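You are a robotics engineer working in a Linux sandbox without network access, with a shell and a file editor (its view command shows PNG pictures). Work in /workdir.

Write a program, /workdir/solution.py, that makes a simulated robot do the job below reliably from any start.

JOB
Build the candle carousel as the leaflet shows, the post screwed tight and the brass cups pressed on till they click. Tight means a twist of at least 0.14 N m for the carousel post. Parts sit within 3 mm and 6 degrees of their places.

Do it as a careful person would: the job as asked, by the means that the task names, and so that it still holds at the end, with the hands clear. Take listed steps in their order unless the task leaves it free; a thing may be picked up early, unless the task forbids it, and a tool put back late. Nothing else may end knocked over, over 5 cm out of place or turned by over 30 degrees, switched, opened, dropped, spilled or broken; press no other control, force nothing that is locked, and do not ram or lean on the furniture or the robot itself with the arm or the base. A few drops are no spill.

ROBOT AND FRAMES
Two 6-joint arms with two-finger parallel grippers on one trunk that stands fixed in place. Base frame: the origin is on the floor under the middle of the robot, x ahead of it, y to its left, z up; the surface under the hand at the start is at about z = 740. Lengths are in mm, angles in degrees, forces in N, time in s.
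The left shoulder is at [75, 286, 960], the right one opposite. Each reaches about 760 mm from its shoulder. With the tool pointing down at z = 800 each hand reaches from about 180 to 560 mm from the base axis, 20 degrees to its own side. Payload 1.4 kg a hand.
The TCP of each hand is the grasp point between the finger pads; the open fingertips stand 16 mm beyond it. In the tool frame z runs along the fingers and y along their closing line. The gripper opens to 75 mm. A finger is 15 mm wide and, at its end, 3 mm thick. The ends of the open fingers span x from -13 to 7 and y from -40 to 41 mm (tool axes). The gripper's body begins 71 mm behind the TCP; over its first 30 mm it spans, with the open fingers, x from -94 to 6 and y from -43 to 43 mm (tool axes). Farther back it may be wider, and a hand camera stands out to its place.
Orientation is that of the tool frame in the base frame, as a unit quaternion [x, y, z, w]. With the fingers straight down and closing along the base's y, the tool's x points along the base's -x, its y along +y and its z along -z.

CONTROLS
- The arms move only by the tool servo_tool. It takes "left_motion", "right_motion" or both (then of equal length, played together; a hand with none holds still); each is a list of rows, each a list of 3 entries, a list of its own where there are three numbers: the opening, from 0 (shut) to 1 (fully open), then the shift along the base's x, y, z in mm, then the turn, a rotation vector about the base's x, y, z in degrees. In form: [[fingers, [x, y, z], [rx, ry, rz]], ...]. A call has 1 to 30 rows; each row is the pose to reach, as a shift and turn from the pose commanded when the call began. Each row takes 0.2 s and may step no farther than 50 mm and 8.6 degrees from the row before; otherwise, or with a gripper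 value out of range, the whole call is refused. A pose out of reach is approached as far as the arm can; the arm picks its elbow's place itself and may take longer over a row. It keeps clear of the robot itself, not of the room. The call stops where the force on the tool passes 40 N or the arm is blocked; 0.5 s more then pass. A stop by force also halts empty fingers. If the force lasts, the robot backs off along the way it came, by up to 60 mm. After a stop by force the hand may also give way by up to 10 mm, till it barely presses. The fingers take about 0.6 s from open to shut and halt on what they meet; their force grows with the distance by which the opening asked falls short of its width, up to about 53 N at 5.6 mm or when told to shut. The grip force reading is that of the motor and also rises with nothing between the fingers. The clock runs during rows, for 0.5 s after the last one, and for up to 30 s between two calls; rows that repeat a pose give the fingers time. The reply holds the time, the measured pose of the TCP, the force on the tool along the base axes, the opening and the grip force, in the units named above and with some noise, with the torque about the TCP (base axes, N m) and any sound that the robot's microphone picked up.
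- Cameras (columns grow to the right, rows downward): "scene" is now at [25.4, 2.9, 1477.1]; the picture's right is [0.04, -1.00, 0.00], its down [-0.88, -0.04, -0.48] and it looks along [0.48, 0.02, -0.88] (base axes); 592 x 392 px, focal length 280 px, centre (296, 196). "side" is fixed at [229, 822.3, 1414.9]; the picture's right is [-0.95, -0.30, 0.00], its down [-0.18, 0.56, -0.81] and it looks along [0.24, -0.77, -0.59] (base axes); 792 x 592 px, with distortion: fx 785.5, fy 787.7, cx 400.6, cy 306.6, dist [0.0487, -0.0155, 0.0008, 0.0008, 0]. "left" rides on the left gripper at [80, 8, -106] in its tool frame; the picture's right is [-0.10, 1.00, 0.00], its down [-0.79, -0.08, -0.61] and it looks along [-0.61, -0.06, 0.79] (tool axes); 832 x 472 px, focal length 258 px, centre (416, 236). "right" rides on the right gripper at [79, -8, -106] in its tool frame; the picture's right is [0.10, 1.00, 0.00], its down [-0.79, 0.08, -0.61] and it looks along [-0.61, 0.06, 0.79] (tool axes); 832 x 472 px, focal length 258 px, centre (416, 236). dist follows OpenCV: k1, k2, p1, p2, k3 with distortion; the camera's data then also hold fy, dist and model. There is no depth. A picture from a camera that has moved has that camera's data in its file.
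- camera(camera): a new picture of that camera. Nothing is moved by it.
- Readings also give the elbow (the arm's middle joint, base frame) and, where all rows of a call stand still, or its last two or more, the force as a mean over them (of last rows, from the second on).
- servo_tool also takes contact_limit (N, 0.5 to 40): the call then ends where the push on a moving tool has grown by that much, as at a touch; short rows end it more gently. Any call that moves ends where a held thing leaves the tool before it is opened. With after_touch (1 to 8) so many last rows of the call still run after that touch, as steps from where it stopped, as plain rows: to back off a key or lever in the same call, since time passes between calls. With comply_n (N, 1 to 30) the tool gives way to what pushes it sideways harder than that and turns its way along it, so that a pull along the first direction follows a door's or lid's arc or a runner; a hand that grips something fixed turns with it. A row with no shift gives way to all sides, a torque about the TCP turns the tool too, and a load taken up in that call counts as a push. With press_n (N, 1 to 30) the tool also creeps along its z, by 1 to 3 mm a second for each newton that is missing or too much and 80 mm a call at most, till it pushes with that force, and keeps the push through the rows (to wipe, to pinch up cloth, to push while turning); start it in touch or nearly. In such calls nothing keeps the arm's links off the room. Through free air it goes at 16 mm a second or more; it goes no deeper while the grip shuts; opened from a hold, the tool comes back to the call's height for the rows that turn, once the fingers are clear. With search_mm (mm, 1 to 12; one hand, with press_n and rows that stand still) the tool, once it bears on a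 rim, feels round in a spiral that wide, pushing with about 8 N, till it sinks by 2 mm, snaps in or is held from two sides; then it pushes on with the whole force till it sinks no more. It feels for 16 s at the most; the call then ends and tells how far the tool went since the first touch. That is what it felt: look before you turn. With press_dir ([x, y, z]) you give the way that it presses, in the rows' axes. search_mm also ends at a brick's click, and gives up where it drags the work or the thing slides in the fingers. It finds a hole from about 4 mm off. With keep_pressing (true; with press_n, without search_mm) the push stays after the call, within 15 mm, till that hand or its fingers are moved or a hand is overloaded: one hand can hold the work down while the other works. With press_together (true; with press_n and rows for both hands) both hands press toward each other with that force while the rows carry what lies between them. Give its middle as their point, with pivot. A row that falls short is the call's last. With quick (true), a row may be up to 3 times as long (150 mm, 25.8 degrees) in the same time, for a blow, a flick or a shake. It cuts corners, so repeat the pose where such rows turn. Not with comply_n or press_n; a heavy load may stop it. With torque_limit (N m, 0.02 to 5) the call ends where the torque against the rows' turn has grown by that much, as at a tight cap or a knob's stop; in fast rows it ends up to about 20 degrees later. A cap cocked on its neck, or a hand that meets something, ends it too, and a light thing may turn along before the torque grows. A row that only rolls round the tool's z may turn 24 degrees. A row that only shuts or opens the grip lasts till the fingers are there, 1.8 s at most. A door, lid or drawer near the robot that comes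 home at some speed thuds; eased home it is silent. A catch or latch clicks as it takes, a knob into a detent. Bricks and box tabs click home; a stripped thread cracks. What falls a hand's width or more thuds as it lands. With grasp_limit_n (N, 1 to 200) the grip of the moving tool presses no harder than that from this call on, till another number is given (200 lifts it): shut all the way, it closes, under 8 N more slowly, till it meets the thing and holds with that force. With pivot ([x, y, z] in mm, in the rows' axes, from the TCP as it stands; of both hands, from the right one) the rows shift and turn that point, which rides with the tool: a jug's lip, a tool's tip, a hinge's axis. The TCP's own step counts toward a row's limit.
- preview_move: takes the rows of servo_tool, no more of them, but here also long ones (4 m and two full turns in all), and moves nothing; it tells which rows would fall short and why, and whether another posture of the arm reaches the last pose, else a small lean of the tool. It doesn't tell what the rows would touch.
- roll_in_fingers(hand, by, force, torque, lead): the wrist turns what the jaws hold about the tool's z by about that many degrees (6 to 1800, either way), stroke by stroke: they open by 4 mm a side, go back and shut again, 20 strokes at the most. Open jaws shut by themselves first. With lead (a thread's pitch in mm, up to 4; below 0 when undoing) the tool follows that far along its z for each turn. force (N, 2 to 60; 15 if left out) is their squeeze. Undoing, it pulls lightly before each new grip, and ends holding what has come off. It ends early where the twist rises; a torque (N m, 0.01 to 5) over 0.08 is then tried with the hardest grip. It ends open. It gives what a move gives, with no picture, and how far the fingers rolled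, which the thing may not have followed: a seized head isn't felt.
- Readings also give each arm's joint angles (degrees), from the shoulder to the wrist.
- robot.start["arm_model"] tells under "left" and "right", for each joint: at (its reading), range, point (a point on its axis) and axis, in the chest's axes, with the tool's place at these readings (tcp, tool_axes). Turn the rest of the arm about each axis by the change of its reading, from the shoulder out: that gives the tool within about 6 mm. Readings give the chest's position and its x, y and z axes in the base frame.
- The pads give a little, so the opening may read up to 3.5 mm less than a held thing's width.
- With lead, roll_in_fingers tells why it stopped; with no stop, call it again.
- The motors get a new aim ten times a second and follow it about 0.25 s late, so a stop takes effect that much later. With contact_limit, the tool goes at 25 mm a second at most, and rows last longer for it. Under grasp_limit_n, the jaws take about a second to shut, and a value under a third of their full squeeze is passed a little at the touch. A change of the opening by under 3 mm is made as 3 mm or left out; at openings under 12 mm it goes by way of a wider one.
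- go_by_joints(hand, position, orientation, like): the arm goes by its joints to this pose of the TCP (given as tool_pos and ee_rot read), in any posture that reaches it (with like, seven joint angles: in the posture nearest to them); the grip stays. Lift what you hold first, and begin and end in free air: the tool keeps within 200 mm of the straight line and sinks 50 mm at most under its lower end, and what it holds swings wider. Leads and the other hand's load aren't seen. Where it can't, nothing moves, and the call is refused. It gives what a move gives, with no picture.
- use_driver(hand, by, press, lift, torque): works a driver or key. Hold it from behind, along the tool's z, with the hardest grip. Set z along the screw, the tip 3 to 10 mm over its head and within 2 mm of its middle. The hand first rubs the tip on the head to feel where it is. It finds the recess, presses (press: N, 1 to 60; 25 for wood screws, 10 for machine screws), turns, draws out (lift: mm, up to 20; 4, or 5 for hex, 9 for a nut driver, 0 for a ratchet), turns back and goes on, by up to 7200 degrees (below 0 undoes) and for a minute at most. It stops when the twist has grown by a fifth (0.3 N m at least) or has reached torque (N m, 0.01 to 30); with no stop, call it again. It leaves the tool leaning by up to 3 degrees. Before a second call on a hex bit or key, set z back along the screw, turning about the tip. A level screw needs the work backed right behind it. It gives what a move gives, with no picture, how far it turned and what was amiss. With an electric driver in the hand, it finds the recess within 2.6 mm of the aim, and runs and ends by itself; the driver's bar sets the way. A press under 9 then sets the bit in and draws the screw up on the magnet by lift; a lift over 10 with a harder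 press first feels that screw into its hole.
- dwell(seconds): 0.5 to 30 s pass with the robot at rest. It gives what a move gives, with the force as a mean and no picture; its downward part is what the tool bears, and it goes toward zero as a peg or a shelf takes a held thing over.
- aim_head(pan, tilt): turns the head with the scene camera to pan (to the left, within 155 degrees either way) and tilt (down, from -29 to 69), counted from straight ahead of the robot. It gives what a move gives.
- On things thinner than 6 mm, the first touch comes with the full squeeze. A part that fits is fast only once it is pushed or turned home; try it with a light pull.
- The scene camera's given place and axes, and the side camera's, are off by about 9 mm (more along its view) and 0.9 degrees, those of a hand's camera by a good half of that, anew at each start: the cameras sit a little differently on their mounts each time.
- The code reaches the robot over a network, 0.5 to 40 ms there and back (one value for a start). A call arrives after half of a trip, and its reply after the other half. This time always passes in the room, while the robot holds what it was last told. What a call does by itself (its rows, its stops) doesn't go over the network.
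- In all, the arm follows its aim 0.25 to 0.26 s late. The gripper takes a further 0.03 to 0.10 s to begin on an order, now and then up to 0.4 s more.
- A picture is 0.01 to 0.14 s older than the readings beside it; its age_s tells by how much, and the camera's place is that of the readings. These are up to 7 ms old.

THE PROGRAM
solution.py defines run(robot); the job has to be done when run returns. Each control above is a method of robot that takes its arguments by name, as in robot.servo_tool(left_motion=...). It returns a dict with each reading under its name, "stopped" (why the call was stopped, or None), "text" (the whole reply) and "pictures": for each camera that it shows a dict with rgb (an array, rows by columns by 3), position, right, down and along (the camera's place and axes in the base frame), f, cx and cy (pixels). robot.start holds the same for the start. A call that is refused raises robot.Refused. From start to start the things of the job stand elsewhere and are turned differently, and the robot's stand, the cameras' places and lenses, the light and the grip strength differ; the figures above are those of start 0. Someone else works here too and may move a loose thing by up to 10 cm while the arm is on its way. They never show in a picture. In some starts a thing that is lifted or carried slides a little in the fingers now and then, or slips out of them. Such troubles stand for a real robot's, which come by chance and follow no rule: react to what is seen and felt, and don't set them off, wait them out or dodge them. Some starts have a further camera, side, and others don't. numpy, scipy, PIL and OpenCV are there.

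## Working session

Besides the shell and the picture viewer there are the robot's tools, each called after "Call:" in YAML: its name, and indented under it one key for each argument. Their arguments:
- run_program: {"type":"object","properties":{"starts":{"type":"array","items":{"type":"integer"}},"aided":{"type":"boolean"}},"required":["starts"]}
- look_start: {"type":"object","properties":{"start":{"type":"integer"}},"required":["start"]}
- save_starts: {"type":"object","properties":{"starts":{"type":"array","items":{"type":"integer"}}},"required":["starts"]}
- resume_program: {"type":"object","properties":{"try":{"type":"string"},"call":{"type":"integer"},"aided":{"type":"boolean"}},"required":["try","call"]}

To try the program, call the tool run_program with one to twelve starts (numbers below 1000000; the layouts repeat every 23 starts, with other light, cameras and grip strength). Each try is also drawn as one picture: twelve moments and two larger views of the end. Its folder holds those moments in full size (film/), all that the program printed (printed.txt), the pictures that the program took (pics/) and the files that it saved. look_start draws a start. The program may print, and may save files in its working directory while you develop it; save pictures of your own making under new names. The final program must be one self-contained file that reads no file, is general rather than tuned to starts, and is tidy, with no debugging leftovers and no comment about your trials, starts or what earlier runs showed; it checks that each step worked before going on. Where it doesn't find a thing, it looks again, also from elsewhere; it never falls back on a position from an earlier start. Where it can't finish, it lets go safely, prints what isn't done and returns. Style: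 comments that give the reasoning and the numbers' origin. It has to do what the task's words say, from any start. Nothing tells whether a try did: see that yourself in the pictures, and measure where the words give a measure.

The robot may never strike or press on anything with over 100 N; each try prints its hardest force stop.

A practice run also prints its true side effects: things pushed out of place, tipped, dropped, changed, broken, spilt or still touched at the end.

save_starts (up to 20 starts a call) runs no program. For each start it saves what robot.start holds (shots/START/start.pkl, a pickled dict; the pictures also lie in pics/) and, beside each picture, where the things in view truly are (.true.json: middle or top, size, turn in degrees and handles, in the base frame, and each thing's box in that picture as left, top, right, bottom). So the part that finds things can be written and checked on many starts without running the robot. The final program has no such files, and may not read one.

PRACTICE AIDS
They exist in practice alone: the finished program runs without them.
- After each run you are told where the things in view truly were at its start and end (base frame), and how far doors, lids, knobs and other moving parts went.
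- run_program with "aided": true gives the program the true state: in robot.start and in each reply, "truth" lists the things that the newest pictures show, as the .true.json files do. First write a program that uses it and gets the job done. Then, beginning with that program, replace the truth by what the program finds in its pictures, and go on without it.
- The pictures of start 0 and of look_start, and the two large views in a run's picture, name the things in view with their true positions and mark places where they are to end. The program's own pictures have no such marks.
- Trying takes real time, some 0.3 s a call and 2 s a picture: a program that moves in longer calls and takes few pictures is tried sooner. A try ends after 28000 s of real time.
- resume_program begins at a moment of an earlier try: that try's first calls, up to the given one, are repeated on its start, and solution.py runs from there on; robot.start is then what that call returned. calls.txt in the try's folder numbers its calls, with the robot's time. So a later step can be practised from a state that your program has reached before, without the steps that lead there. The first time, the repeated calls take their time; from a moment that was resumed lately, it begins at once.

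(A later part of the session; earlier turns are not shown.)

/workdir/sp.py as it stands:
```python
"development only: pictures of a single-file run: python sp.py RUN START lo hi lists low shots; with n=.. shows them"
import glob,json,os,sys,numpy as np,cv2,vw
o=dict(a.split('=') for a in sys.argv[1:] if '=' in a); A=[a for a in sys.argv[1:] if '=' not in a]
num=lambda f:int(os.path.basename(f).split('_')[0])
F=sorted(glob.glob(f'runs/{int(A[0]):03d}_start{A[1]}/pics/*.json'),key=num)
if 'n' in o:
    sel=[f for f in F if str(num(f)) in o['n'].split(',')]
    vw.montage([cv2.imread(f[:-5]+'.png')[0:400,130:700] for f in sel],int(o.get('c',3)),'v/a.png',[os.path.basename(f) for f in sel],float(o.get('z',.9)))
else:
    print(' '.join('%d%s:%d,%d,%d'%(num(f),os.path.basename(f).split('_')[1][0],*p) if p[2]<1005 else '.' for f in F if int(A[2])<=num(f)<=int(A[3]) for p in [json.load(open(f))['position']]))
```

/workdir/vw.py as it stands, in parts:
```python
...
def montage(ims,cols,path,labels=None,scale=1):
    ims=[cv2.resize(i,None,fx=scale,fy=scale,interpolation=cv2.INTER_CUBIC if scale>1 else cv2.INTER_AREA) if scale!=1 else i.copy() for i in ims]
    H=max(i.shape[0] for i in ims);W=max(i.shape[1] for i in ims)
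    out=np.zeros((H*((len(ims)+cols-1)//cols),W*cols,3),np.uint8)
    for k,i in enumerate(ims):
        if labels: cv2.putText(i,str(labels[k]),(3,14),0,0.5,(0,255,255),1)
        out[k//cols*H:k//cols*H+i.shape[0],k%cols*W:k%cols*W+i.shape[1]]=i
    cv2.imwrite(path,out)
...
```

View /workdir/v/a.png

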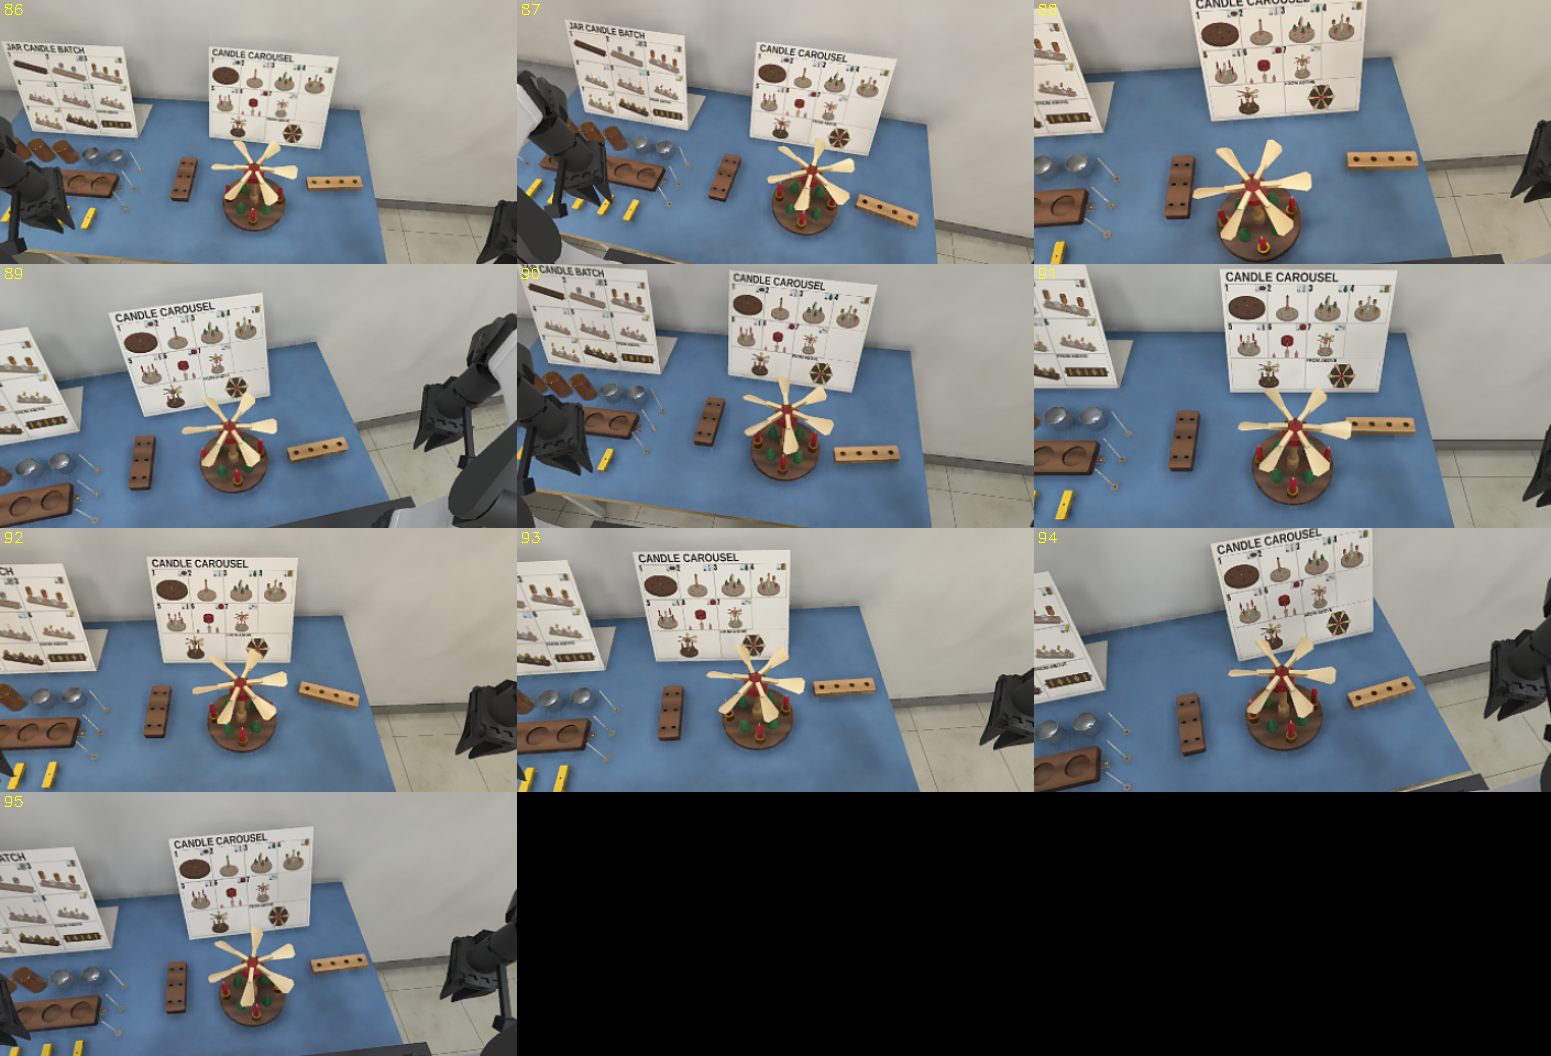

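```bash
cd /workdir && for k in 86 87 89 93 95; do echo "== $k"; python sp.py 54 $k 150 480 | sed 's/\(\. \)\{6,\}/[LOOK] /g' | cut -c1-1500; done
```

```text
== 86
153l:400,-46,921 162l:401,-45,921 171l:401,-46,919 179l:402,-46,919 187l:401,-46,917 197l:401,-45,916 208l:400,-45,917 216l:401,-44,915 228l:353,111,913 . 233l:425,-52,954 242l:424,-50,952 246r:287,-257,951 250r:288,-256,884 255r:392,74,937 257r:390,76,936 259r:390,80,909 263r:390,79,899 268r:390,77,898 270r:392,76,895 275r:390,73,926 278l:471,-108,963 [LOOK] 314r:550,-68,865 317r:548,-67,798 324r:548,-67,807 327r:230,-147,817 336l:275,25,952 339l:276,27,886 346l:396,1,933 348l:396,0,932 351l:400,0,905 354l:399,0,891 358l:398,1,925 362r:612,-324,866 365r:615,-330,796 371r:616,-338,805 373r:217,-137,818 382l:273,25,952 385l:272,26,887 391l:475,4,931 393l:341,227,907 401l:342,225,949 404l:341,226,883 409l:476,4,934 411l:475,2,931 413l:475,1,905 417l:474,2,891 421l:471,2,924 424l:340,-139,962 427l:345,-139,908 [LOOK] 467r:379,-187,929 470r:377,-183,899 477r:374,-177,902 479r:317,-260,932
== 87
154r:536,-39,955 166r:537,-40,955 176r:537,-41,955 186r:537,-40,952 194r:536,-41,950 198r:300,-230,947 201r:300,-232,882 209r:380,32,935 211r:378,34,931 214r:383,38,907 218r:380,38,895 221r:381,36,892 225r:380,35,928 229l:350,-91,951 232l:361,-97,889 [LOOK] 268r:275,-184,948 271r:276,-184,884 276r:414,-43,923 278r:413,-42,922 280r:411,-45,897 284r:412,-44,888 286r:412,-44,885 291r:413,-43,925 294r:586,-211,969 297r:587,-210,908 302r:460,0,949 305r:273,-98,919 313l:255,0,951 316l:251,0,887 323l:453,-49,936 326l:256,2,908 334l:256,2,949 337l:254,2,884 343l:453,-51,937 345l:452,-49,933 347l:456,-50,912 351l:455,-49,895 356l:455,-49,930 360r:538,-117,971 363r:538,-117,908 371r:463,-2,954 373r:463,2,951 375r:461,4,927 379r:458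,4,912 383r:456,4,946 387l:225,78,929 390l:223,81,866 395l:349,101,911 397l:348,99,910 399l:350,97,887 402l:347,98,874 411l:347,100,903 415r:480,-380,911 418r:478,-378,848 425r:331,-98,893 427r:335,-120,888 429r:340,-119,869 433r:337,-120,853 441r:337,-122,885 444r:214,-241,929 447r:215,-240,870 455r:371,-102,910 457r:372,-103,910 459r:373,-100,885 463r:371,-101,876 467r:371,-102,874 475r:369,-101,906 479l:526,103,872
== 89
155r:496,-83,954 167r:496,-84,953 177r:495,-82,953 188r:495,-82,953 197r:494,-83,951 201r:404,-337,958 204r:403,-339,886 209r:369,-82,938 211r:368,-84,904 215r:368,-83,892 219r:369,-84,925 222r:323,-255,953 226r:322,-258,883 232r:367,-106,937 234r:364,-107,932 236r:363,-108,905 240r:362,-109,889 246r:361,-110,923 248r:525,-63,953 [LOOK] 285r:496,-137,950 288r:500,-137,887 298r:344,1,930 302r:458,-81,931 304r:460,-81,909 308r:461,-82,895 310r:462,-83,892 314r:462,-86,926 316r:222,-297,967 319r:224,-299,907 327r:339,-37,943 329r:331,-43,943 331r:331,-41,917 335r:329,-41,905 340r:330,-41,940 343r:240,-349,928 346r:239,-350,866 351r:346,-41,918 353r:347,-43,918 355r:348,-41,893 359r:347,-46,884 362r:349,-45,879 371r:345,-47,912 373r:242,-266,928 376r:238,-270,867 383r:422,-123,915 385r:422,-122,914 387r:422,-124,889 389r:422,-127,876 399r:420,-127,905 402l:229,-38,931 405l:229,-38,869 410l:327,50,913 413l:325,52,911 415l:327,49,890 418l:325,51,876 426l:324,54,907 429r:443,-111,915 432r:444,-112,852 443r:281,-128,897 445r:282,-128,895 447r:286,-129,868 451r:283,-128,859 453r:283,-127,857 464r:276,-129,888 466r:277,-243,932 470r:277,-243,868 479r:278,-244,873
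== 93
150l:366,-83,942 162l:366,-84,943 171l:365,-83,942 182l:365,-84,942 191l:364,-85,940 201l:361,-81,938 205r:287,-305,955 [LOOK] 243r:343,-188,954 246r:343,-188,891 251r:396,30,926 253r:395,29,923 255r:396,31,905 259r:396,32,887 264r:396,32,921 267l:247,-172,975 270l:244,-177,912 279l:385,-6,945 281l:386,-7,945 283l:387,-11,920 286l:384,-13,906 291l:385,-13,938 294r:365,-217,975 298r:363,-218,910 306r:478,1,947 308r:243,-106,931 316r:242,-99,975 319r:241,-99,910 325r:477,2,943 328r:479,1,942 330r:480,0,919 333r:480,0,904 338r:483,2,937 340r:302,-319,919 343r:301,-321,855 349r:295,28,879 357l:317,136,972 360l:313,136,907 366l:480,-11,947 368l:480,-13,944 370l:482,-17,923 373l:480,-17,905 378l:481,-15,935 381r:292,-346,931 384r:290,-344,868 391r:365,-119,920 393r:365,-119,916 395r:364,-119,891 398r:362,-117,878 406r:362,-117,911 409l:235,98,930 412l:232,98,869 420l:353,92,916 422l:351,92,913 424l:352,91,891 428l:351,92,877 436l:351,92,908 439r:259,-243,931 442r:259,-246,869 448r:380,-105,918 450r:379,-106,915 452r:379,-104,889 456r:379,-108,881 460r:381,-109,877 469r:381,-110,911 471r:487,-144,893 474r:485,-145,830 480r:505,-128,872
== 95
159r:476,-91,951 171r:476,-91,950 181r:474,-93,949 185r:260,-216,960 188r:259,-218,893 193r:348,-89,936 195r:347,-91,932 198r:349,-90,911 202r:348,-90,892 206r:348,-91,927 208r:293,-313,961 212r:294,-315,893 217r:351,-103,938 219r:352,-103,937 221r:352,-102,908 224r:350,-103,893 230r:348,-102,926 232r:501,-387,959 [LOOK] 269r:609,-374,963 272r:612,-369,900 280r:329,-45,944 284r:453,-45,946 286r:460,-48,917 290r:461,-49,906 295r:463,-49,938 297r:217,-155,976 301r:218,-156,914 306r:334,-38,942 308r:327,-41,942 310r:328,-41,920 313r:325,-41,906 318r:328,-41,937 321r:285,-233,931 324r:284,-235,871 331r:325,-45,917 333r:325,-45,917 335r:328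,-42,899 337r:324,-45,883 346r:326,-47,915 348r:264,-346,931 351r:262,-348,872 356r:404,-120,916 358r:405,-121,914 360r:406,-120,891 363r:404,-122,877 372r:403,-123,909 374r:235,-313,928 377r:233,-316,871 383r:294,-149,916 385r:294,-148,916 387r:296,-146,890 392r:294,-148,883 395r:294,-148,879 403r:292,-151,914 405r:472,-102,892 408r:473,-107,829 416r:244,-17,850 424l:223,167,931 427l:223,167,868 435l:297,59,915 437l:297,58,914 439l:298,57,889 444l:298,58,877 453l:300,62,910 456r:415,-321,955 459r:418,-317,890 464r:417,-320,894 466r:417,-319,909 469r:327,-44,955 471r:324,-47,950 473r:324,-45,930 477r:323,-46,910
```

```bash
cd /workdir && cat > q3.py <<'E'
import glob,cv2,vw,sys,numpy as np
sel=[a.split(':') for a in sys.argv[2:]]
ims=[]
for k,n in sel:
    f=glob.glob(f'runs/{int(sys.argv[1]):03d}_start{k}/pics/{int(n):03d}_*.png')[0]
    im=cv2.imread(f)[0:330,170:660]; ims.append(np.uint8(255*(im/255)**.8))
vw.montage(ims,4,'v/a.png',[':'.join(s) for s in sel],.8)
E
python q3.py 54 86:278 86:424 86:427 86:467 87:229 87:232 87:268 87:271 89:248 89:285 93:205 93:243 95:232 95:269
```

```text
(no output)
```

View /workdir/v/a.png

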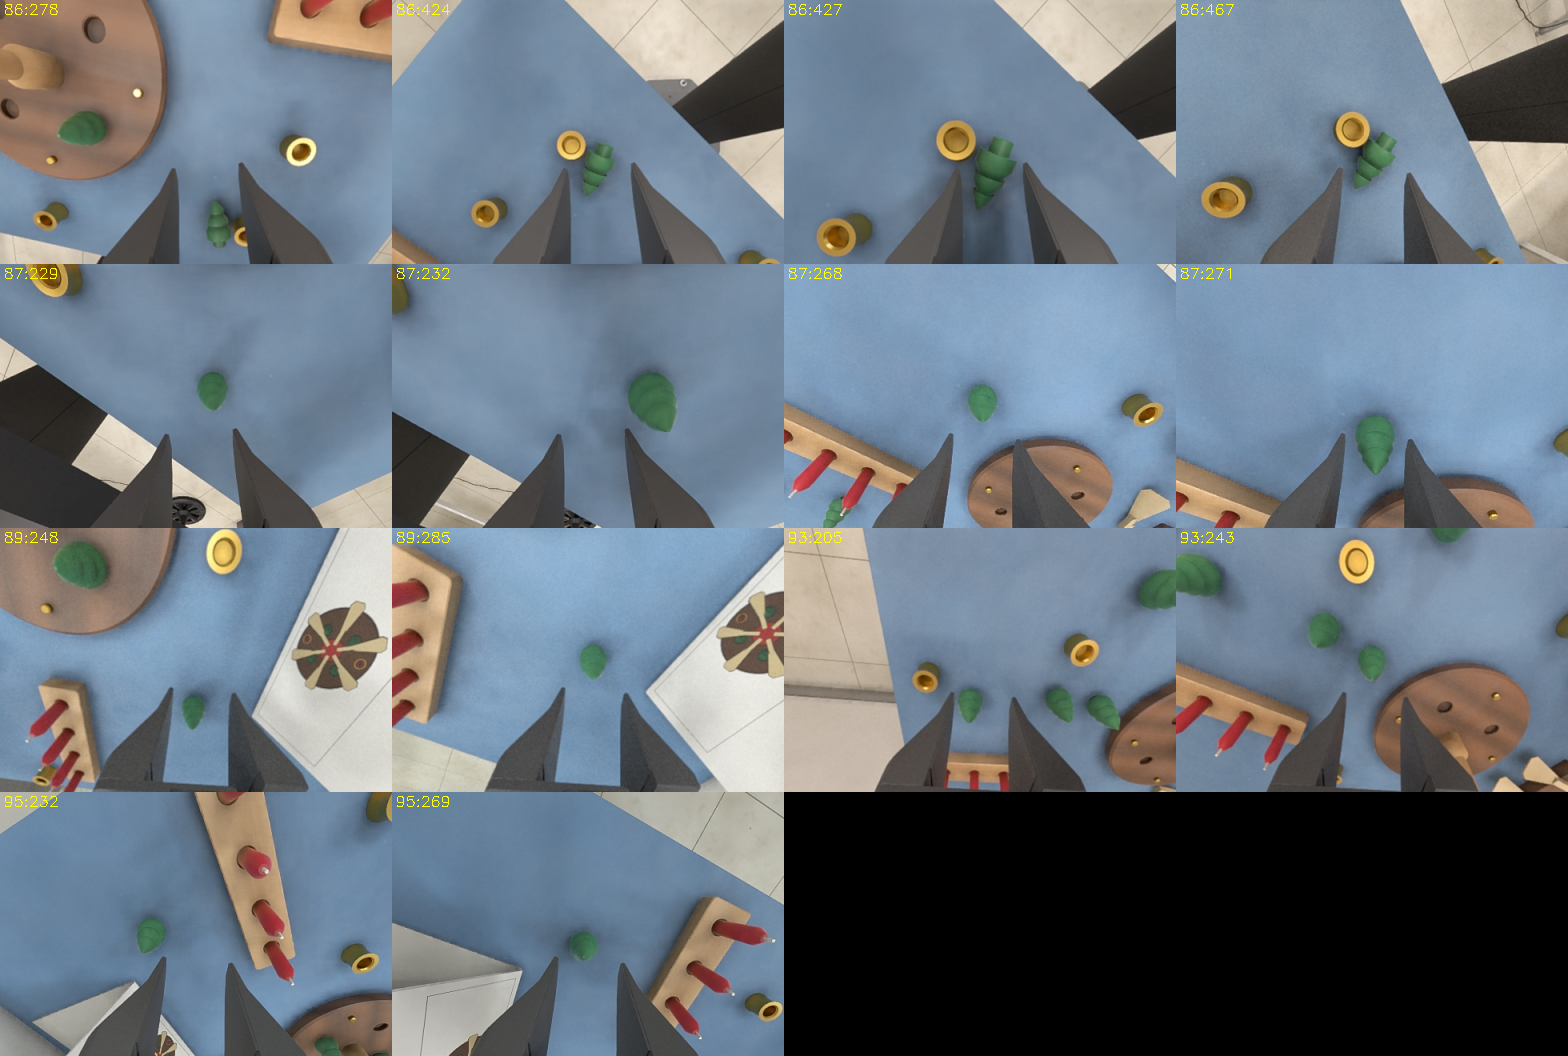

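Call:
run_program:
  starts: [96,97,98,99,100,101,102,103,104,105]

```text
start 96: the program ran to its end; ended at 2151 s after 1235 calls; force stops 0; side effects: none; picture: runs/055_start96/film.png
truly, at the start (base frame, mm): carousel base middle [477.0, 55.0, 757.0], turned -89.0 degrees; red taper candle middle [569.0, -169.0, 785.0], turned -99.0 degrees; wax fir tree middle [632.0, -119.0, 768.0], turned -90.0 degrees; red taper candle middle [562.0, -214.0, 785.0], turned -99.0 degrees; wax fir tree middle [352.0, 234.0, 768.0], turned -172.0 degrees; red taper candle middle [554.0, -258.0, 785.0], turned -99.0 degrees; wax fir tree middle [402.0, -311.0, 768.0], turned 13.0 degrees; red taper candle middle [547.0, -302.0, 785.0], turned -99.0 degrees; wax fir tree middle [367.0, -258.0, 768.0], turned -16.0 degrees; rotor hub middle [290.0, -105.0, 755.0], turned -168.0 degrees; rotor vane middle [571.0, 435.0, 750.0], turned 104.0 degrees; rotor vane middle [465.0, 379.0, 750.0], turned -3.0 degrees; rotor vane middle [329.0, 347.0, 750.0], turned 132.0 degrees; rotor vane middle [301.0, 15.0, 750.0], turned -85.0 degrees; rotor vane middle [490.0, 228.0, 764.0], turned -90.0 degrees; rotor vane middle [582.0, 222.0, 750.0], turned -20.0 degrees
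truly, at the end (base frame, mm): carousel base middle [445.0, 57.0, 757.0], turned -87.0 degrees; red taper candle middle [450.0, -20.0, 811.0], turned -125.0 degrees; wax fir tree middle [405.0, 93.0, 783.0], turned 80.0 degrees; red taper candle middle [523.0, 62.0, 811.0], turned -102.0 degrees; wax fir tree middle [409.0, 17.0, 783.0], turned 130.0 degrees; red taper candle middle [441.0, 136.0, 811.0], turned -27.0 degrees; wax fir tree middle [485.0, 22.0, 783.0], turned -159.0 degrees; red taper candle middle [368.0, 53.0, 811.0], turned -85.0 degrees; wax fir tree middle [481.0, 98.0, 783.0], turned 71.0 degrees; rotor hub middle [445.0, 57.0, 903.0], turned -82.0 degrees; rotor vane middle [395.0, 18.0, 918.0], turned -142.0 degrees; rotor vane middle [505.0, 33.0, 918.0], turned -22.0 degrees; rotor vane middle [437.0, 121.0, 918.0], turned 98.0 degrees; rotor vane middle [496.0, 96.0, 918.0], turned 38.0 degrees; rotor vane middle [454.0, -6.0, 918.0], turned -82.0 degrees; rotor vane middle [386.0, 82.0, 918.0], turned 158.0 degrees
Trouble: a tree is not where it was
Trouble: the fingers closed to 22.4 mm on a tree
Trouble: the rack came along with a vane
The carousel is built.

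start 97: the program ran to its end; ended at 1678 s after 992 calls; force stops 0; side effects: none; picture: runs/055_start97/film.png
truly, at the start (base frame, mm): carousel base middle [463.0, 3.0, 757.0], turned -89.0 degrees; red taper candle middle [496.0, -201.0, 785.0], turned -68.0 degrees; wax fir tree middle [272.0, -127.0, 768.0], turned -94.0 degrees; red taper candle middle [513.0, -243.0, 785.0], turned -68.0 degrees; wax fir tree middle [362.0, -264.0, 768.0], turned -39.0 degrees; red taper candle middle [530.0, -284.0, 785.0], turned -68.0 degrees; wax fir tree middle [286.0, -286.0, 768.0], turned 10.0 degrees; red taper candle middle [547.0, -326.0, 785.0], turned -68.0 degrees; wax fir tree middle [309.0, -372.0, 768.0], turned 146.0 degrees; rotor hub middle [276.0, 172.0, 755.0], turned 167.0 degrees; rotor vane middle [417.0, 315.0, 764.0], turned 100.0 degrees; rotor vane middle [301.0, 283.0, 750.0], turned -27.0 degrees; rotor vane middle [647.0, 301.0, 750.0], turned -171.0 degrees; rotor vane middle [454.0, 160.0, 750.0], turned 161.0 degrees; rotor vane middle [262.0, -41.0, 750.0], turned 117.0 degrees; rotor vane middle [575.0, 180.0, 750.0], turned 59.0 degrees
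truly, at the end (base frame, mm): carousel base middle [429.0, 2.0, 757.0], turned -86.0 degrees; red taper candle middle [506.0, 7.0, 811.0], turned -41.0 degrees; wax fir tree middle [465.0, 42.0, 783.0], turned 17.0 degrees; red taper candle middle [423.0, 80.0, 811.0], turned -11.0 degrees; wax fir tree middle [393.0, -39.0, 783.0], turned -127.0 degrees; red taper candle middle [351.0, -3.0, 811.0], turned 41.0 degrees; wax fir tree middle [470.0, -34.0, 783.0], turned -69.0 degrees; red taper candle middle [434.0, -76.0, 811.0], turned -9.0 degrees; wax fir tree middle [388.0, 37.0, 783.0], turned -113.0 degrees; rotor hub middle [429.0, 2.0, 903.0], turned 65.0 degrees; rotor vane middle [401.0, -56.0, 918.0], turned -115.0 degrees; rotor vane middle [465.0, -51.0, 918.0], turned -55.0 degrees; rotor vane middle [456.0, 60.0, 918.0], turned 65.0 degrees; rotor vane middle [392.0, 55.0, 918.0], turned 125.0 degrees; rotor vane middle [492.0, 7.0, 918.0], turned 5.0 degrees; rotor vane middle [365.0, -3.0, 918.0], turned -175.0 degrees
Trouble: a cup is not where it was
The carousel is built.

start 98: the program ran to its end; ended at 1658 s after 1030 calls; force stops 0; side effects: none; picture: runs/055_start98/film.png
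truly, at the start (base frame, mm): carousel base middle [472.0, -97.0, 757.0], turned -88.0 degrees; red taper candle middle [525.0, -304.0, 785.0], turned -81.0 degrees; wax fir tree middle [259.0, -337.0, 768.0], turned -147.0 degrees; red taper candle middle [532.0, -348.0, 785.0], turned -81.0 degrees; wax fir tree middle [612.0, -160.0, 768.0], turned 168.0 degrees; red taper candle middle [539.0, -392.0, 785.0], turned -81.0 degrees; wax fir tree middle [257.0, -108.0, 768.0], turned 118.0 degrees; red taper candle middle [546.0, -437.0, 785.0], turned -81.0 degrees; wax fir tree middle [355.0, -431.0, 768.0], turned -79.0 degrees; rotor hub middle [280.0, 9.0, 755.0], turned -58.0 degrees; rotor vane middle [627.0, 270.0, 750.0], turned 68.0 degrees; rotor vane middle [490.0, 196.0, 764.0], turned 90.0 degrees; rotor vane middle [560.0, 234.0, 750.0], turned 73.0 degrees; rotor vane middle [425.0, 66.0, 750.0], turned -15.0 degrees; rotor vane middle [264.0, 153.0, 750.0], turned 41.0 degrees; rotor vane middle [641.0, 48.0, 750.0], turned -93.0 degrees
truly, at the end (base frame, mm): carousel base middle [440.0, -100.0, 757.0], turned -83.0 degrees; red taper candle middle [517.0, -90.0, 811.0], turned 17.0 degrees; wax fir tree middle [482.0, -134.0, 783.0], turned -178.0 degrees; red taper candle middle [362.0, -109.0, 811.0], turned 13.0 degrees; wax fir tree middle [407.0, -142.0, 783.0], turned 89.0 degrees; red taper candle middle [449.0, -177.0, 811.0], turned -21.0 degrees; wax fir tree middle [474.0, -58.0, 783.0], turned 161.0 degrees; red taper candle middle [431.0, -22.0, 811.0], turned -5.0 degrees; wax fir tree middle [397.0, -67.0, 783.0], turned 35.0 degrees; rotor hub middle [440.0, -100.0, 903.0], turned 103.0 degrees; rotor vane middle [426.0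, -37.0, 918.0], turned 103.0 degrees; rotor vane middle [501.0, -119.0, 918.0], turned -17.0 degrees; rotor vane middle [487.0, -56.0, 918.0], turned 43.0 degrees; rotor vane middle [454.0, -162.0, 918.0], turned -77.0 degrees; rotor vane middle [379.0, -81.0, 918.0], turned 163.0 degrees; rotor vane middle [393.0, -143.0, 918.0], turned -137.0 degrees
The carousel is built.

start 99: the program ran to its end; ended at 1869 s after 1087 calls; force stops 0; side effects: none; picture: runs/055_start99/film.png
truly, at the start (base frame, mm): carousel base middle [459.0, 27.0, 757.0], turned -93.0 degrees; red taper candle middle [470.0, -135.0, 785.0], turned -84.0 degrees; wax fir tree middle [322.0, -144.0, 768.0], turned -157.0 degrees; red taper candle middle [475.0, -180.0, 785.0], turned -84.0 degrees; wax fir tree middle [678.0, -344.0, 768.0], turned -157.0 degrees; red taper candle middle [480.0, -224.0, 785.0], turned -84.0 degrees; wax fir tree middle [552.0, -203.0, 768.0], turned 114.0 degrees; red taper candle middle [484.0, -269.0, 785.0], turned -84.0 degrees; wax fir tree middle [307.0, -262.0, 768.0], turned -58.0 degrees; rotor hub middle [303.0, 139.0, 755.0], turned 9.0 degrees; rotor vane middle [463.0, 303.0, 750.0], turned 8.0 degrees; rotor vane middle [304.0, 240.0, 750.0], turned -51.0 degrees; rotor vane middle [646.0, 304.0, 750.0], turned -14.0 degrees; rotor vane middle [295.0, -37.0, 750.0], turned -138.0 degrees; rotor vane middle [516.0, 163.0, 750.0], turned 160.0 degrees; rotor vane middle [615.0, 369.0, 750.0], turned 3.0 degrees
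truly, at the end (base frame, mm): carousel base middle [439.0, 41.0, 757.0], turned -91.0 degrees; red taper candle middle [361.0, 42.0, 811.0], turned -70.0 degrees; wax fir tree middle [400.0, 4.0, 783.0], turned -85.0 degrees; red taper candle middle [437.0, -37.0, 811.0], turned -122.0 degrees; wax fir tree middle [477.0, 2.0, 783.0], turned -49.0 degrees; red taper candle middle [440.0, 119.0, 811.0], turned -28.0 degrees; wax fir tree middle [477.0, 78.0, 783.0], turned -126.0 degrees; red taper candle middle [517.0, 39.0, 811.0], turned -31.0 degrees; wax fir tree middle [402.0, 80.0, 783.0], turned 134.0 degrees; rotor hub middle [439.0, 41.0, 903.0], turned -101.0 degrees; rotor vane middle [391.0, 83.0, 918.0], turned 139.0 degrees; rotor vane middle [427.0, -22.0, 918.0], turned -101.0 degrees; rotor vane middle [500.0, 61.0, 918.0], turned 19.0 degrees; rotor vane middle [451.0, 104.0, 918.0], turned 79.0 degrees; rotor vane middle [378.0, 20.0, 918.0], turned -161.0 degrees; rotor vane middle [487.0, -2.0, 918.0], turned -41.0 degrees
Trouble: a cup is not where it was
The carousel is built.

start 100: the program ran to its end; ended at 1286 s after 569 calls; force stops 0; side effects: none; picture: runs/055_start100/film.png
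truly, at the start (base frame, mm): carousel base middle [452.0, -99.0, 757.0], turned -90.0 degrees; red taper candle middle [539.0, -302.0, 785.0], turned -94.0 degrees; wax fir tree middle [600.0, -439.0, 768.0], turned 17.0 degrees; red taper candle middle [536.0, -347.0, 785.0], turned -94.0 degrees; wax fir tree middle [262.0, -216.0, 768.0], turned 49.0 degrees; red taper candle middle [533.0, -392.0, 785.0], turned -94.0 degrees; wax fir tree middle [283.0, -287.0, 768.0], turned 80.0 degrees; red taper candle middle [530.0, -437.0, 785.0], turned -94.0 degrees; wax fir tree middle [319.0, -190.0, 768.0], turned 99.0 degrees; rotor hub middle [393.0, 56.0, 755.0], turned 83.0 degrees; rotor vane middle [269.0, 66.0, 750.0], turned 162.0 degrees; rotor vane middle [486.0, 210.0, 764.0], turned 86.0 degrees; rotor vane middle [640.0, 138.0, 750.0], turned -112.0 degrees; rotor vane middle [323.0, 199.0, 750.0], turned 172.0 degrees; rotor vane middle [478.0, 93.0, 764.0], turned -94.0 degrees; rotor vane middle [534.0, 89.0, 764.0], turned -94.0 degrees
truly, at the end (base frame, mm): carousel base middle [453.0, -98.0, 757.0], turned -89.0 degrees; red taper candle middle [538.0, -301.0, 785.0], turned -96.0 degrees; wax fir tree middle [705.0, -415.0, 753.0], turned 172.0 degrees; red taper candle middle [533.0, -346.0, 785.0], turned -96.0 degrees; wax fir tree middle [492.0, -136.0, 783.0], turned -107.0 degrees; red taper candle middle [280.0, 120.0, 779.0], turned -23.0 degrees; wax fir tree middle [416.0, -136.0, 783.0], turned -43.0 degrees; red taper candle middle [380.0, -339.0, 779.0], turned -89.0 degrees; wax fir tree middle [415.0, -60.0, 783.0], turned 170.0 degrees; rotor hub middle [393.0, 56.0, 755.0], turned 83.0 degrees; rotor vane middle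 [269.0, 66.0, 750.0], turned 162.0 degrees; rotor vane middle [486.0, 210.0, 764.0], turned 86.0 degrees; rotor vane middle [640.0, 138.0, 750.0], turned -112.0 degrees; rotor vane middle [323.0, 199.0, 750.0], turned 172.0 degrees; rotor vane middle [478.0, 93.0, 764.0], turned -94.0 degrees; rotor vane middle [534.0, 89.0, 764.0], turned -94.0 degrees
Trouble: a tree is not where it was
Trouble: no hand can bring a tree to its seat
Trouble: no hand can bring a tree to its seat
Trouble: no hand can bring a tree to its seat
Trouble: no hand can bring a tree to its seat
Trouble: no hand can bring a tree to its seat
Trouble: no hand can bring a tree to its seat
Trouble: no hand can bring a tree to its seat
Trouble: no hand can bring a tree to its seat
Trouble: no hand can bring a tree to its seat
Trouble: no hand can bring a tree to its seat
Not done: 1 x tree, 4 x cup, 4 x candle, 1 x hub, 6 x vane

start 101: the program ran to its end; ended at 2703 s after 1456 calls; force stops 0; side effects: none; picture: runs/055_start101/film.png
truly, at the start (base frame, mm): carousel base middle [435.0, -3.0, 757.0], turned -89.0 degrees; red taper candle middle [469.0, -164.0, 785.0], turned -86.0 degrees; wax fir tree middle [311.0, -331.0, 768.0], turned 72.0 degrees; red taper candle middle [472.0, -209.0, 785.0], turned -86.0 degrees; wax fir tree middle [275.0, -111.0, 768.0], turned -59.0 degrees; red taper candle middle [476.0, -254.0, 785.0], turned -86.0 degrees; wax fir tree middle [369.0, -203.0, 768.0], turned -91.0 degrees; red taper candle middle [479.0, -299.0, 785.0], turned -86.0 degrees; wax fir tree middle [573.0, -258.0, 768.0], turned -88.0 degrees; rotor hub middle [434.0, 159.0, 755.0], turned -85.0 degrees; rotor vane middle [442.0, 362.0, 750.0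], turned -17.0 degrees; rotor vane middle [278.0, 86.0, 750.0], turned -96.0 degrees; rotor vane middle [606.0, 42.0, 750.0], turned 91.0 degrees; rotor vane middle [267.0, 309.0, 750.0], turned 108.0 degrees; rotor vane middle [299.0, 216.0, 750.0], turned 4.0 degrees; rotor vane middle [641.0, 271.0, 750.0], turned -95.0 degrees
truly, at the end (base frame, mm): carousel base middle [440.0, -9.0, 757.0], turned -93.0 degrees; red taper candle middle [436.0, -87.0, 811.0], turned -134.0 degrees; wax fir tree middle [476.0, -49.0, 783.0], turned -16.0 degrees; red taper candle middle [362.0, -5.0, 811.0], turned -69.0 degrees; wax fir tree middle [400.0, -45.0, 783.0], turned -82.0 degrees; red taper candle middle [444.0, 69.0, 811.0], turned 34.0 degrees; wax fir tree middle [404.0, 31.0, 783.0], turned -23.0 degrees; red taper candle middle [518.0, -13.0, 811.0], turned -58.0 degrees; wax fir tree middle [480.0, 27.0, 783.0], turned -38.0 degrees; rotor hub middle [298.0, 182.0, 755.0], turned -134.0 degrees; rotor vane middle [235.0, 198.0, 771.0], turned 166.0 degrees; rotor vane middle [342.0, 229.0, 771.0], turned 46.0 degrees; rotor vane middle [360.0, 167.0, 771.0], turned -14.0 degrees; rotor vane middle [254.0, 136.0, 771.0], turned -134.0 degrees; rotor vane middle [316.0, 121.0, 771.0], turned -74.0 degrees; rotor vane middle [280.0, 244.0, 771.0], turned 106.0 degrees
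Trouble: a vane is not in its seat
Trouble: a vane is not where it was
Trouble: a vane slipped out of the right hand
Trouble: a vane is not where it was
a hub has left its seat
a vane has left its seat
a vane has left its seat
a vane has left its seat
a vane has left its seat
a vane has left its seat
Trouble: no loose hub is in sight
Trouble: no loose hub is in sight
Trouble: no loose hub is in sight
Trouble: no loose hub is in sight
Trouble: no loose hub is in sight
Trouble: no loose hub is in sight
Not done: 1 x hub, 6 x vane

start 102: the program ran to its end; ended at 1743 s after 1104 calls; force stops 0; side effects: none; picture: runs/055_start102/film.png
truly, at the start (base frame, mm): carousel base middle [450.0, 95.0, 757.0], turned -90.0 degrees; red taper candle middle [587.0, -118.0, 785.0], turned -95.0 degrees; wax fir tree middle [303.0, -164.0, 768.0], turned 60.0 degrees; red taper candle middle [583.0, -163.0, 785.0], turned -95.0 degrees; wax fir tree middle [274.0, 185.0, 768.0], turned 54.0 degrees; red taper candle middle [579.0, -207.0, 785.0], turned -95.0 degrees; wax fir tree middle [593.0, -50.0, 768.0], turned -60.0 degrees; red taper candle middle [575.0, -252.0, 785.0], turned -95.0 degrees; wax fir tree middle [398.0, -238.0, 768.0], turned 153.0 degrees; rotor hub middle [289.0, 298.0, 755.0], turned -179.0 degrees; rotor vane middle [355.0, 425.0, 750.0], turned 131.0 degrees; rotor vane middle [619.0, 175.0, 750.0], turned -99.0 degrees; rotor vane middle [664.0, 410.0, 750.0], turned 149.0 degrees; rotor vane middle [299.0, 39.0, 750.0], turned -70.0 degrees; rotor vane middle [452.0, 286.0, 747.0], turned -13.0 degrees; rotor vane middle [546.0, 278.0, 764.0], turned -90.0 degrees
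truly, at the end (base frame, mm): carousel base middle [451.0, 95.0, 757.0], turned -88.0 degrees; red taper candle middle [528.0, 97.0, 811.0], turned -68.0 degrees; wax fir tree middle [412.0, 132.0, 783.0], turned 98.0 degrees; red taper candle middle [448.0, 173.0, 811.0], turned -45.0 degrees; wax fir tree middle [414.0, 55.0, 783.0], turned 18.0 degrees; red taper candle middle [453.0, 17.0, 811.0], turned -121.0 degrees; wax fir tree middle [490.0, 57.0, 783.0], turned -83.0 degrees; red taper candle middle [373.0, 93.0, 811.0], turned -84.0 degrees; wax fir tree middle [488.0, 134.0, 783.0], turned -146.0 degrees; rotor hub middle [451.0, 95.0, 903.0], turned 88.0 degrees; rotor vane middle [396.0, 128.0, 918.0], turned 148.0 degrees; rotor vane middle [394.0, 65.0, 918.0], turned -152.0 degrees; rotor vane middle [453.0, 159.0, 918.0], turned 88.0 degrees; rotor vane middle [507.0, 125.0, 918.0], turned 28.0 degrees; rotor vane middle [505.0, 61.0, 918.0], turned -32.0 degrees; rotor vane middle [449.0, 31.0, 918.0], turned -92.0 degrees
The carousel is built.

start 103: the program ran to its end; ended at 1626 s after 991 calls; force stops 0; side effects: none; picture: runs/055_start103/film.png
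truly, at the start (base frame, mm): carousel base middle [500.0, -55.0, 757.0], turned -90.0 degrees; red taper candle middle [521.0, -263.0, 785.0], turned -99.0 degrees; wax fir tree middle [654.0, 2.0, 768.0], turned 20.0 degrees; red taper candle middle [514.0, -308.0, 785.0], turned -99.0 degrees; wax fir tree middle [474.0, -191.0, 768.0], turned -39.0 degrees; red taper candle middle [508.0, -352.0, 785.0], turned -99.0 degrees; wax fir tree middle [349.0, -136.0, 768.0], turned -54.0 degrees; red taper candle middle [501.0, -397.0, 785.0], turned -99.0 degrees; wax fir tree middle [388.0, -249.0, 768.0], turned -140.0 degrees; rotor hub middle [378.0, 235.0, 755.0], turned 19.0 degrees; rotor vane middle [336.0, 70.0, 750.0], turned -10.0 degrees; rotor vane middle [492.0, 270.0, 750.0], turned -12.0 degrees; rotor vane middle [677.0, 321.0, 750.0], turned 51.0 degrees; rotor vane middle [484.0, 128.0, 764.0], turned -90.0 degrees; rotor vane middle [634.0, 116.0, 750.0], turned 7.0 degrees; rotor vane middle [328.0, -38.0, 750.0], turned -77.0 degrees
truly, at the end (base frame, mm): carousel base middle [467.0, -63.0, 757.0], turned -88.0 degrees; red taper candle middle [470.0, -141.0, 811.0], turned -118.0 degrees; wax fir tree middle [504.0, -23.0, 783.0], turned 128.0 degrees; red taper candle middle [389.0, -65.0, 811.0], turned -131.0 degrees; wax fir tree middle [507.0, -100.0, 783.0], turned 144.0 degrees; red taper candle middle [545.0, -60.0, 811.0], turned -57.0 degrees; wax fir tree middle [431.0, -102.0, 783.0], turned -110.0 degrees; red taper candle middle [464.0, 15.0, 811.0], turned -7.0 degrees; wax fir tree middle [427.0, -26.0, 783.0], turned -65.0 degrees; rotor hub middle [467.0, -62.0, 903.0], turned 88.0 degrees; rotor vane middle [413.0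, -28.0, 918.0], turned 148.0 degrees; rotor vane middle [470.0, 2.0, 918.0], turned 88.0 degrees; rotor vane middle [464.0, -126.0, 918.0], turned -92.0 degrees; rotor vane middle [524.0, -32.0, 918.0], turned 28.0 degrees; rotor vane middle [521.0, -97.0, 918.0], turned -32.0 degrees; rotor vane middle [410.0, -92.0, 918.0], turned -152.0 degrees
The carousel is built.

start 104: the program ran to its end; ended at 2132 s after 1251 calls; force stops 0; side effects: none; picture: runs/055_start104/film.png
truly, at the start (base frame, mm): carousel base middle [451.0, 151.0, 757.0], turned -90.0 degrees; red taper candle middle [520.0, -44.0, 785.0], turned -91.0 degrees; wax fir tree middle [355.0, -105.0, 768.0], turned -17.0 degrees; red taper candle middle [518.0, -89.0, 785.0], turned -91.0 degrees; wax fir tree middle [299.0, -191.0, 768.0], turned 126.0 degrees; red taper candle middle [517.0, -134.0, 785.0], turned -91.0 degrees; wax fir tree middle [448.0, -92.0, 768.0], turned -100.0 degrees; red taper candle middle [516.0, -179.0, 785.0], turned -91.0 degrees; wax fir tree middle [456.0, -160.0, 768.0], turned -89.0 degrees; rotor hub middle [611.0, 260.0, 755.0], turned -23.0 degrees; rotor vane middle [448.0, 432.0, 764.0], turned 93.0 degrees; rotor vane middle [319.0, 280.0, 750.0], turned -179.0 degrees; rotor vane middle [633.0, 460.0, 750.0], turned 100.0 degrees; rotor vane middle [328.0, 476.0, 750.0], turned 160.0 degrees; rotor vane middle [510.0, 317.0, 764.0], turned -87.0 degrees; rotor vane middle [527.0, 456.0, 750.0], turned 169.0 degrees
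truly, at the end (base frame, mm): carousel base middle [452.0, 151.0, 757.0], turned -87.0 degrees; red taper candle middle [457.0, 73.0, 811.0], turned -97.0 degrees; wax fir tree middle [412.0, 187.0, 783.0], turned -146.0 degrees; red taper candle middle [374.0, 147.0, 811.0], turned -89.0 degrees; wax fir tree middle [416.0, 110.0, 783.0], turned -2.0 degrees; red taper candle middle [448.0, 229.0, 811.0], turned -20.0 degrees; wax fir tree middle [488.0, 191.0, 783.0], turned 51.0 degrees; red taper candle middle [530.0, 155.0, 811.0], turned -39.0 degrees; wax fir tree middle [493.0, 115.0, 783.0], turned -108.0 degrees; rotor hub middle [452.0, 151.0, 903.0], turned 134.0 degrees; rotor vane middle [408.0, 197.0, 918.0], turned 134.0 degrees; rotor vane middle [470.0, 212.0, 918.0], turned 74.0 degrees; rotor vane middle [434.0, 89.0, 918.0], turned -106.0 degrees; rotor vane middle [515.0, 166.0, 918.0], turned 14.0 degrees; rotor vane middle [390.0, 136.0, 918.0], turned -166.0 degrees; rotor vane middle [497.0, 104.0, 918.0], turned -46.0 degrees
Trouble: the left arm was stopped on its way: out of reach
Trouble: a tree is not where it was
Trouble: a tree is not where it was
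Trouble: a tree is not where it was
The carousel is built.

start 105: the program ran to its end; ended at 1820 s after 1068 calls; force stops 4, the hardest at 46 N; side effects: none; picture: runs/055_start105/film.png
truly, at the start (base frame, mm): carousel base middle [450.0, -105.0, 757.0], turned -90.0 degrees; red taper candle middle [560.0, -305.0, 785.0], turned -90.0 degrees; wax fir tree middle [290.0, -139.0, 768.0], turned 147.0 degrees; red taper candle middle [560.0, -350.0, 785.0], turned -90.0 degrees; wax fir tree middle [652.0, -401.0, 768.0], turned -53.0 degrees; red taper candle middle [560.0, -395.0, 785.0], turned -90.0 degrees; wax fir tree middle [507.0, -335.0, 768.0], turned -90.0 degrees; red taper candle middle [561.0, -440.0, 785.0], turned -90.0 degrees; wax fir tree middle [405.0, -423.0, 768.0], turned 137.0 degrees; rotor hub middle [278.0, -64.0, 755.0], turned -70.0 degrees; rotor vane middle [455.0, 204.0, 764.0], turned 90.0 degrees; rotor vane middle [511.0, 204.0, 764.0], turned 90.0 degrees; rotor vane middle [567.0, 204.0, 764.0], turned 90.0 degrees; rotor vane middle [556.0, 42.0, 750.0], turned 147.0 degrees; rotor vane middle [355.0, 44.0, 750.0], turned -170.0 degrees; rotor vane middle [635.0, 241.0, 750.0], turned 69.0 degrees
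truly, at the end (base frame, mm): carousel base middle [451.0, -104.0, 757.0], turned -89.0 degrees; red taper candle middle [450.0, -26.0, 811.0], turned -103.0 degrees; wax fir tree middle [413.0, -66.0, 783.0], turned -162.0 degrees; red taper candle middle [529.0, -103.0, 811.0], turned 0.0 degrees; wax fir tree middle [413.0, -143.0, 783.0], turned 176.0 degrees; red taper candle middle [373.0, -105.0, 811.0], turned 34.0 degrees; wax fir tree middle [488.0, -66.0, 783.0], turned 128.0 degrees; red taper candle middle [451.0, -182.0, 811.0], turned -10.0 degrees; wax fir tree middle [489.0, -143.0, 783.0], turned 175.0 degrees; rotor hub middle [451.0, -105.0, 903.0], turned -88.0 degrees; rotor vane middle [449.0, -40.0, 918.0], turned 92.0 degrees; rotor vane middle [507.0, -135.0, 918.0], turned -28.0 degrees; rotor vane middle [397.0, -139.0, 918.0], turned -148.0 degrees; rotor vane middle [394.0, -75.0, 918.0], turned 152.0 degrees; rotor vane middle [505.0, -70.0, 918.0], turned 32.0 degrees; rotor vane middle [453.0, -169.0, 918.0], turned -88.0 degrees
Trouble: the right arm was stopped on its way: stopped in row 5 (right hand): the force on the tool passed its limit at 40 N (the readings are from after the stop); the commanded pose is now the measured one
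Trouble: the right arm was stopped on its way: stopped in row 30 (right hand): the force on the tool passed its limit at 40 N (the readings are from after the stop); the commanded pose is now the measured one
Trouble: a cup is not where it was
The carousel is built.
```

```bash
cd /workdir; python sp.py 55 100 150 420 | sed 's/\(\. \)\{6,\}/[LOOK] /g' | cut -c1-1800; echo; python sp.py 55 101 880 1330 | sed 's/\(\. \)\{6,\}/[LOOK] /g'; echo; python sp.py 55 105 0 620 | sed 's/\(\. \)\{6,\}/[LOOK] /g'
```

```text
151r:539,-159,948 161r:539,-160,944 172r:539,-160,944 176r:255,-215,961 179r:249,-222,890 186r:434,-141,937 189r:432,-142,931 191r:429,-141,907 194r:429,-144,889 199r:428,-144,922 201r:238,-342,958 205r:236,-347,889 210r:401,-61,936 212r:401,-58,933 214r:396,-59,903 219r:397,-57,887 223r:397,-56,921 225r:243,-291,956 228r:239,-294,887 236r:494,-54,937 238r:494,-55,934 240r:492,-56,903 244r:492,-54,887 249r:492,-54,920 251r:479,-426,906 253r:510,-497,883 [LOOK] 290r:422,-420,951 293r:423,-417,889 297r:423,-416,889 299r:422,-416,905 301r:271,-330,905 309r:423,-385,954 312r:423,-384,887 318r:424,-382,892 320r:423,-382,907 322r:247,10,913 [LOOK] .

. . 890l:411,89,1003 892l:409,90,1002 894l:410,90,1002 896l:410,89,1002 898l:410,90,1000 900l:409,89,999 902l:409,89,1001 904l:408,89,1002 . . 912l:408,88,997 . . . . 928l:619,422,899 931l:632,416,852 938l:634,414,855 940l:235,-117,864 948r:236,-113,901 951r:246,-112,840 956r:225,-355,842 965l:205,-169,915 968l:206,-180,849 [LOOK] 1127l:367,61,995 . . . 1140l:444,86,994 1148l:231,273,845 1155l:275,285,897 1158l:284,251,858 [LOOK] .

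[LOOK] 21l:184,-128,1002 . 26l:422,147,980 28l:398,56,982 31l:374,138,983 [LOOK] 59r:319,-281,986 62r:492,-280,988 65r:516,-173,953 68r:510,-169,894 76r:449,-239,909 84r:476,-238,986 87r:476,-234,928 96r:348,-158,982 99r:347,-159,978 101r:345,-158,959 105r:344,-158,943 110r:344,-158,940 114r:344,-158,977 . 119r:527,-159,963 131r:530,-159,959 143r:529,-159,959 154r:529,-159,958 166r:529,-157,957 176r:530,-157,957 187r:529,-160,954 197r:527,-159,952 201r:224,-184,952 204r:223,-187,884 210r:410,-141,931 212r:408,-140,930 214r:409,-143,900 218r:409,-143,887 220r:410,-143,885 224r:410,-145,920 227r:326,-401,954 230r:322,-399,883 239r:391,-64,937 242r:410,-164,929 244r:410,-164,901 246r:408,-168,885 251r:407,-169,917 253r:535,-264,962 256r:535,-262,894 262r:392,-65,935 264r:224,-47,911 272r:224,-49,955 275r:223,-49,888 280r:389,-60,935 282r:225,-49,910 290r:224,-49,956 293r:223,-50,889 298r:392,-60,936 302r:502,-141,928 304r:503,-140,899 308r:505,-143,888 310r:504,-143,884 314r:504,-144,918 316r:549,-498,883 319r:552,-494,817 327r:326,-344,844 334r:384,-374,953 337r:382,-374,883 347r:393,-60,937 349r:393,-60,938 351r:392,-61,908 355r:391,-61,896 362r:391,-64,930 365r:367,-267,933 368r:363,-268,866 374r:374,-86,917 376r:373,-87,887 378r:372,-89,875 387r:371,-91,904 390r:296,-299,929 393r:296,-300,866 399r:354,-208,915 401r:354,-208,885 403r:355,-210,874 411r:354,-212,905 413r:222,-333,929 417r:219,-336,865 426r:368,-200,917 428r:368,-199,917 430r:370,-200,886 433r:369,-203,875 441r:365,-204,905 444r:629,-395,869 447r:646,-408,804 453r:647,-414,804 [LOOK] 529r:318,-269,770 536r:341,-306,910 [LOOK] 572r:392,-277,884 575r:390,-276,821 581r:279,-302,933 589l:250,-179,865 593l:252,-181,797 601l:268,154,934 609r:227,21,916 612r:235,11,854 618r:503,-214,893 620r:500,-215,887
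```

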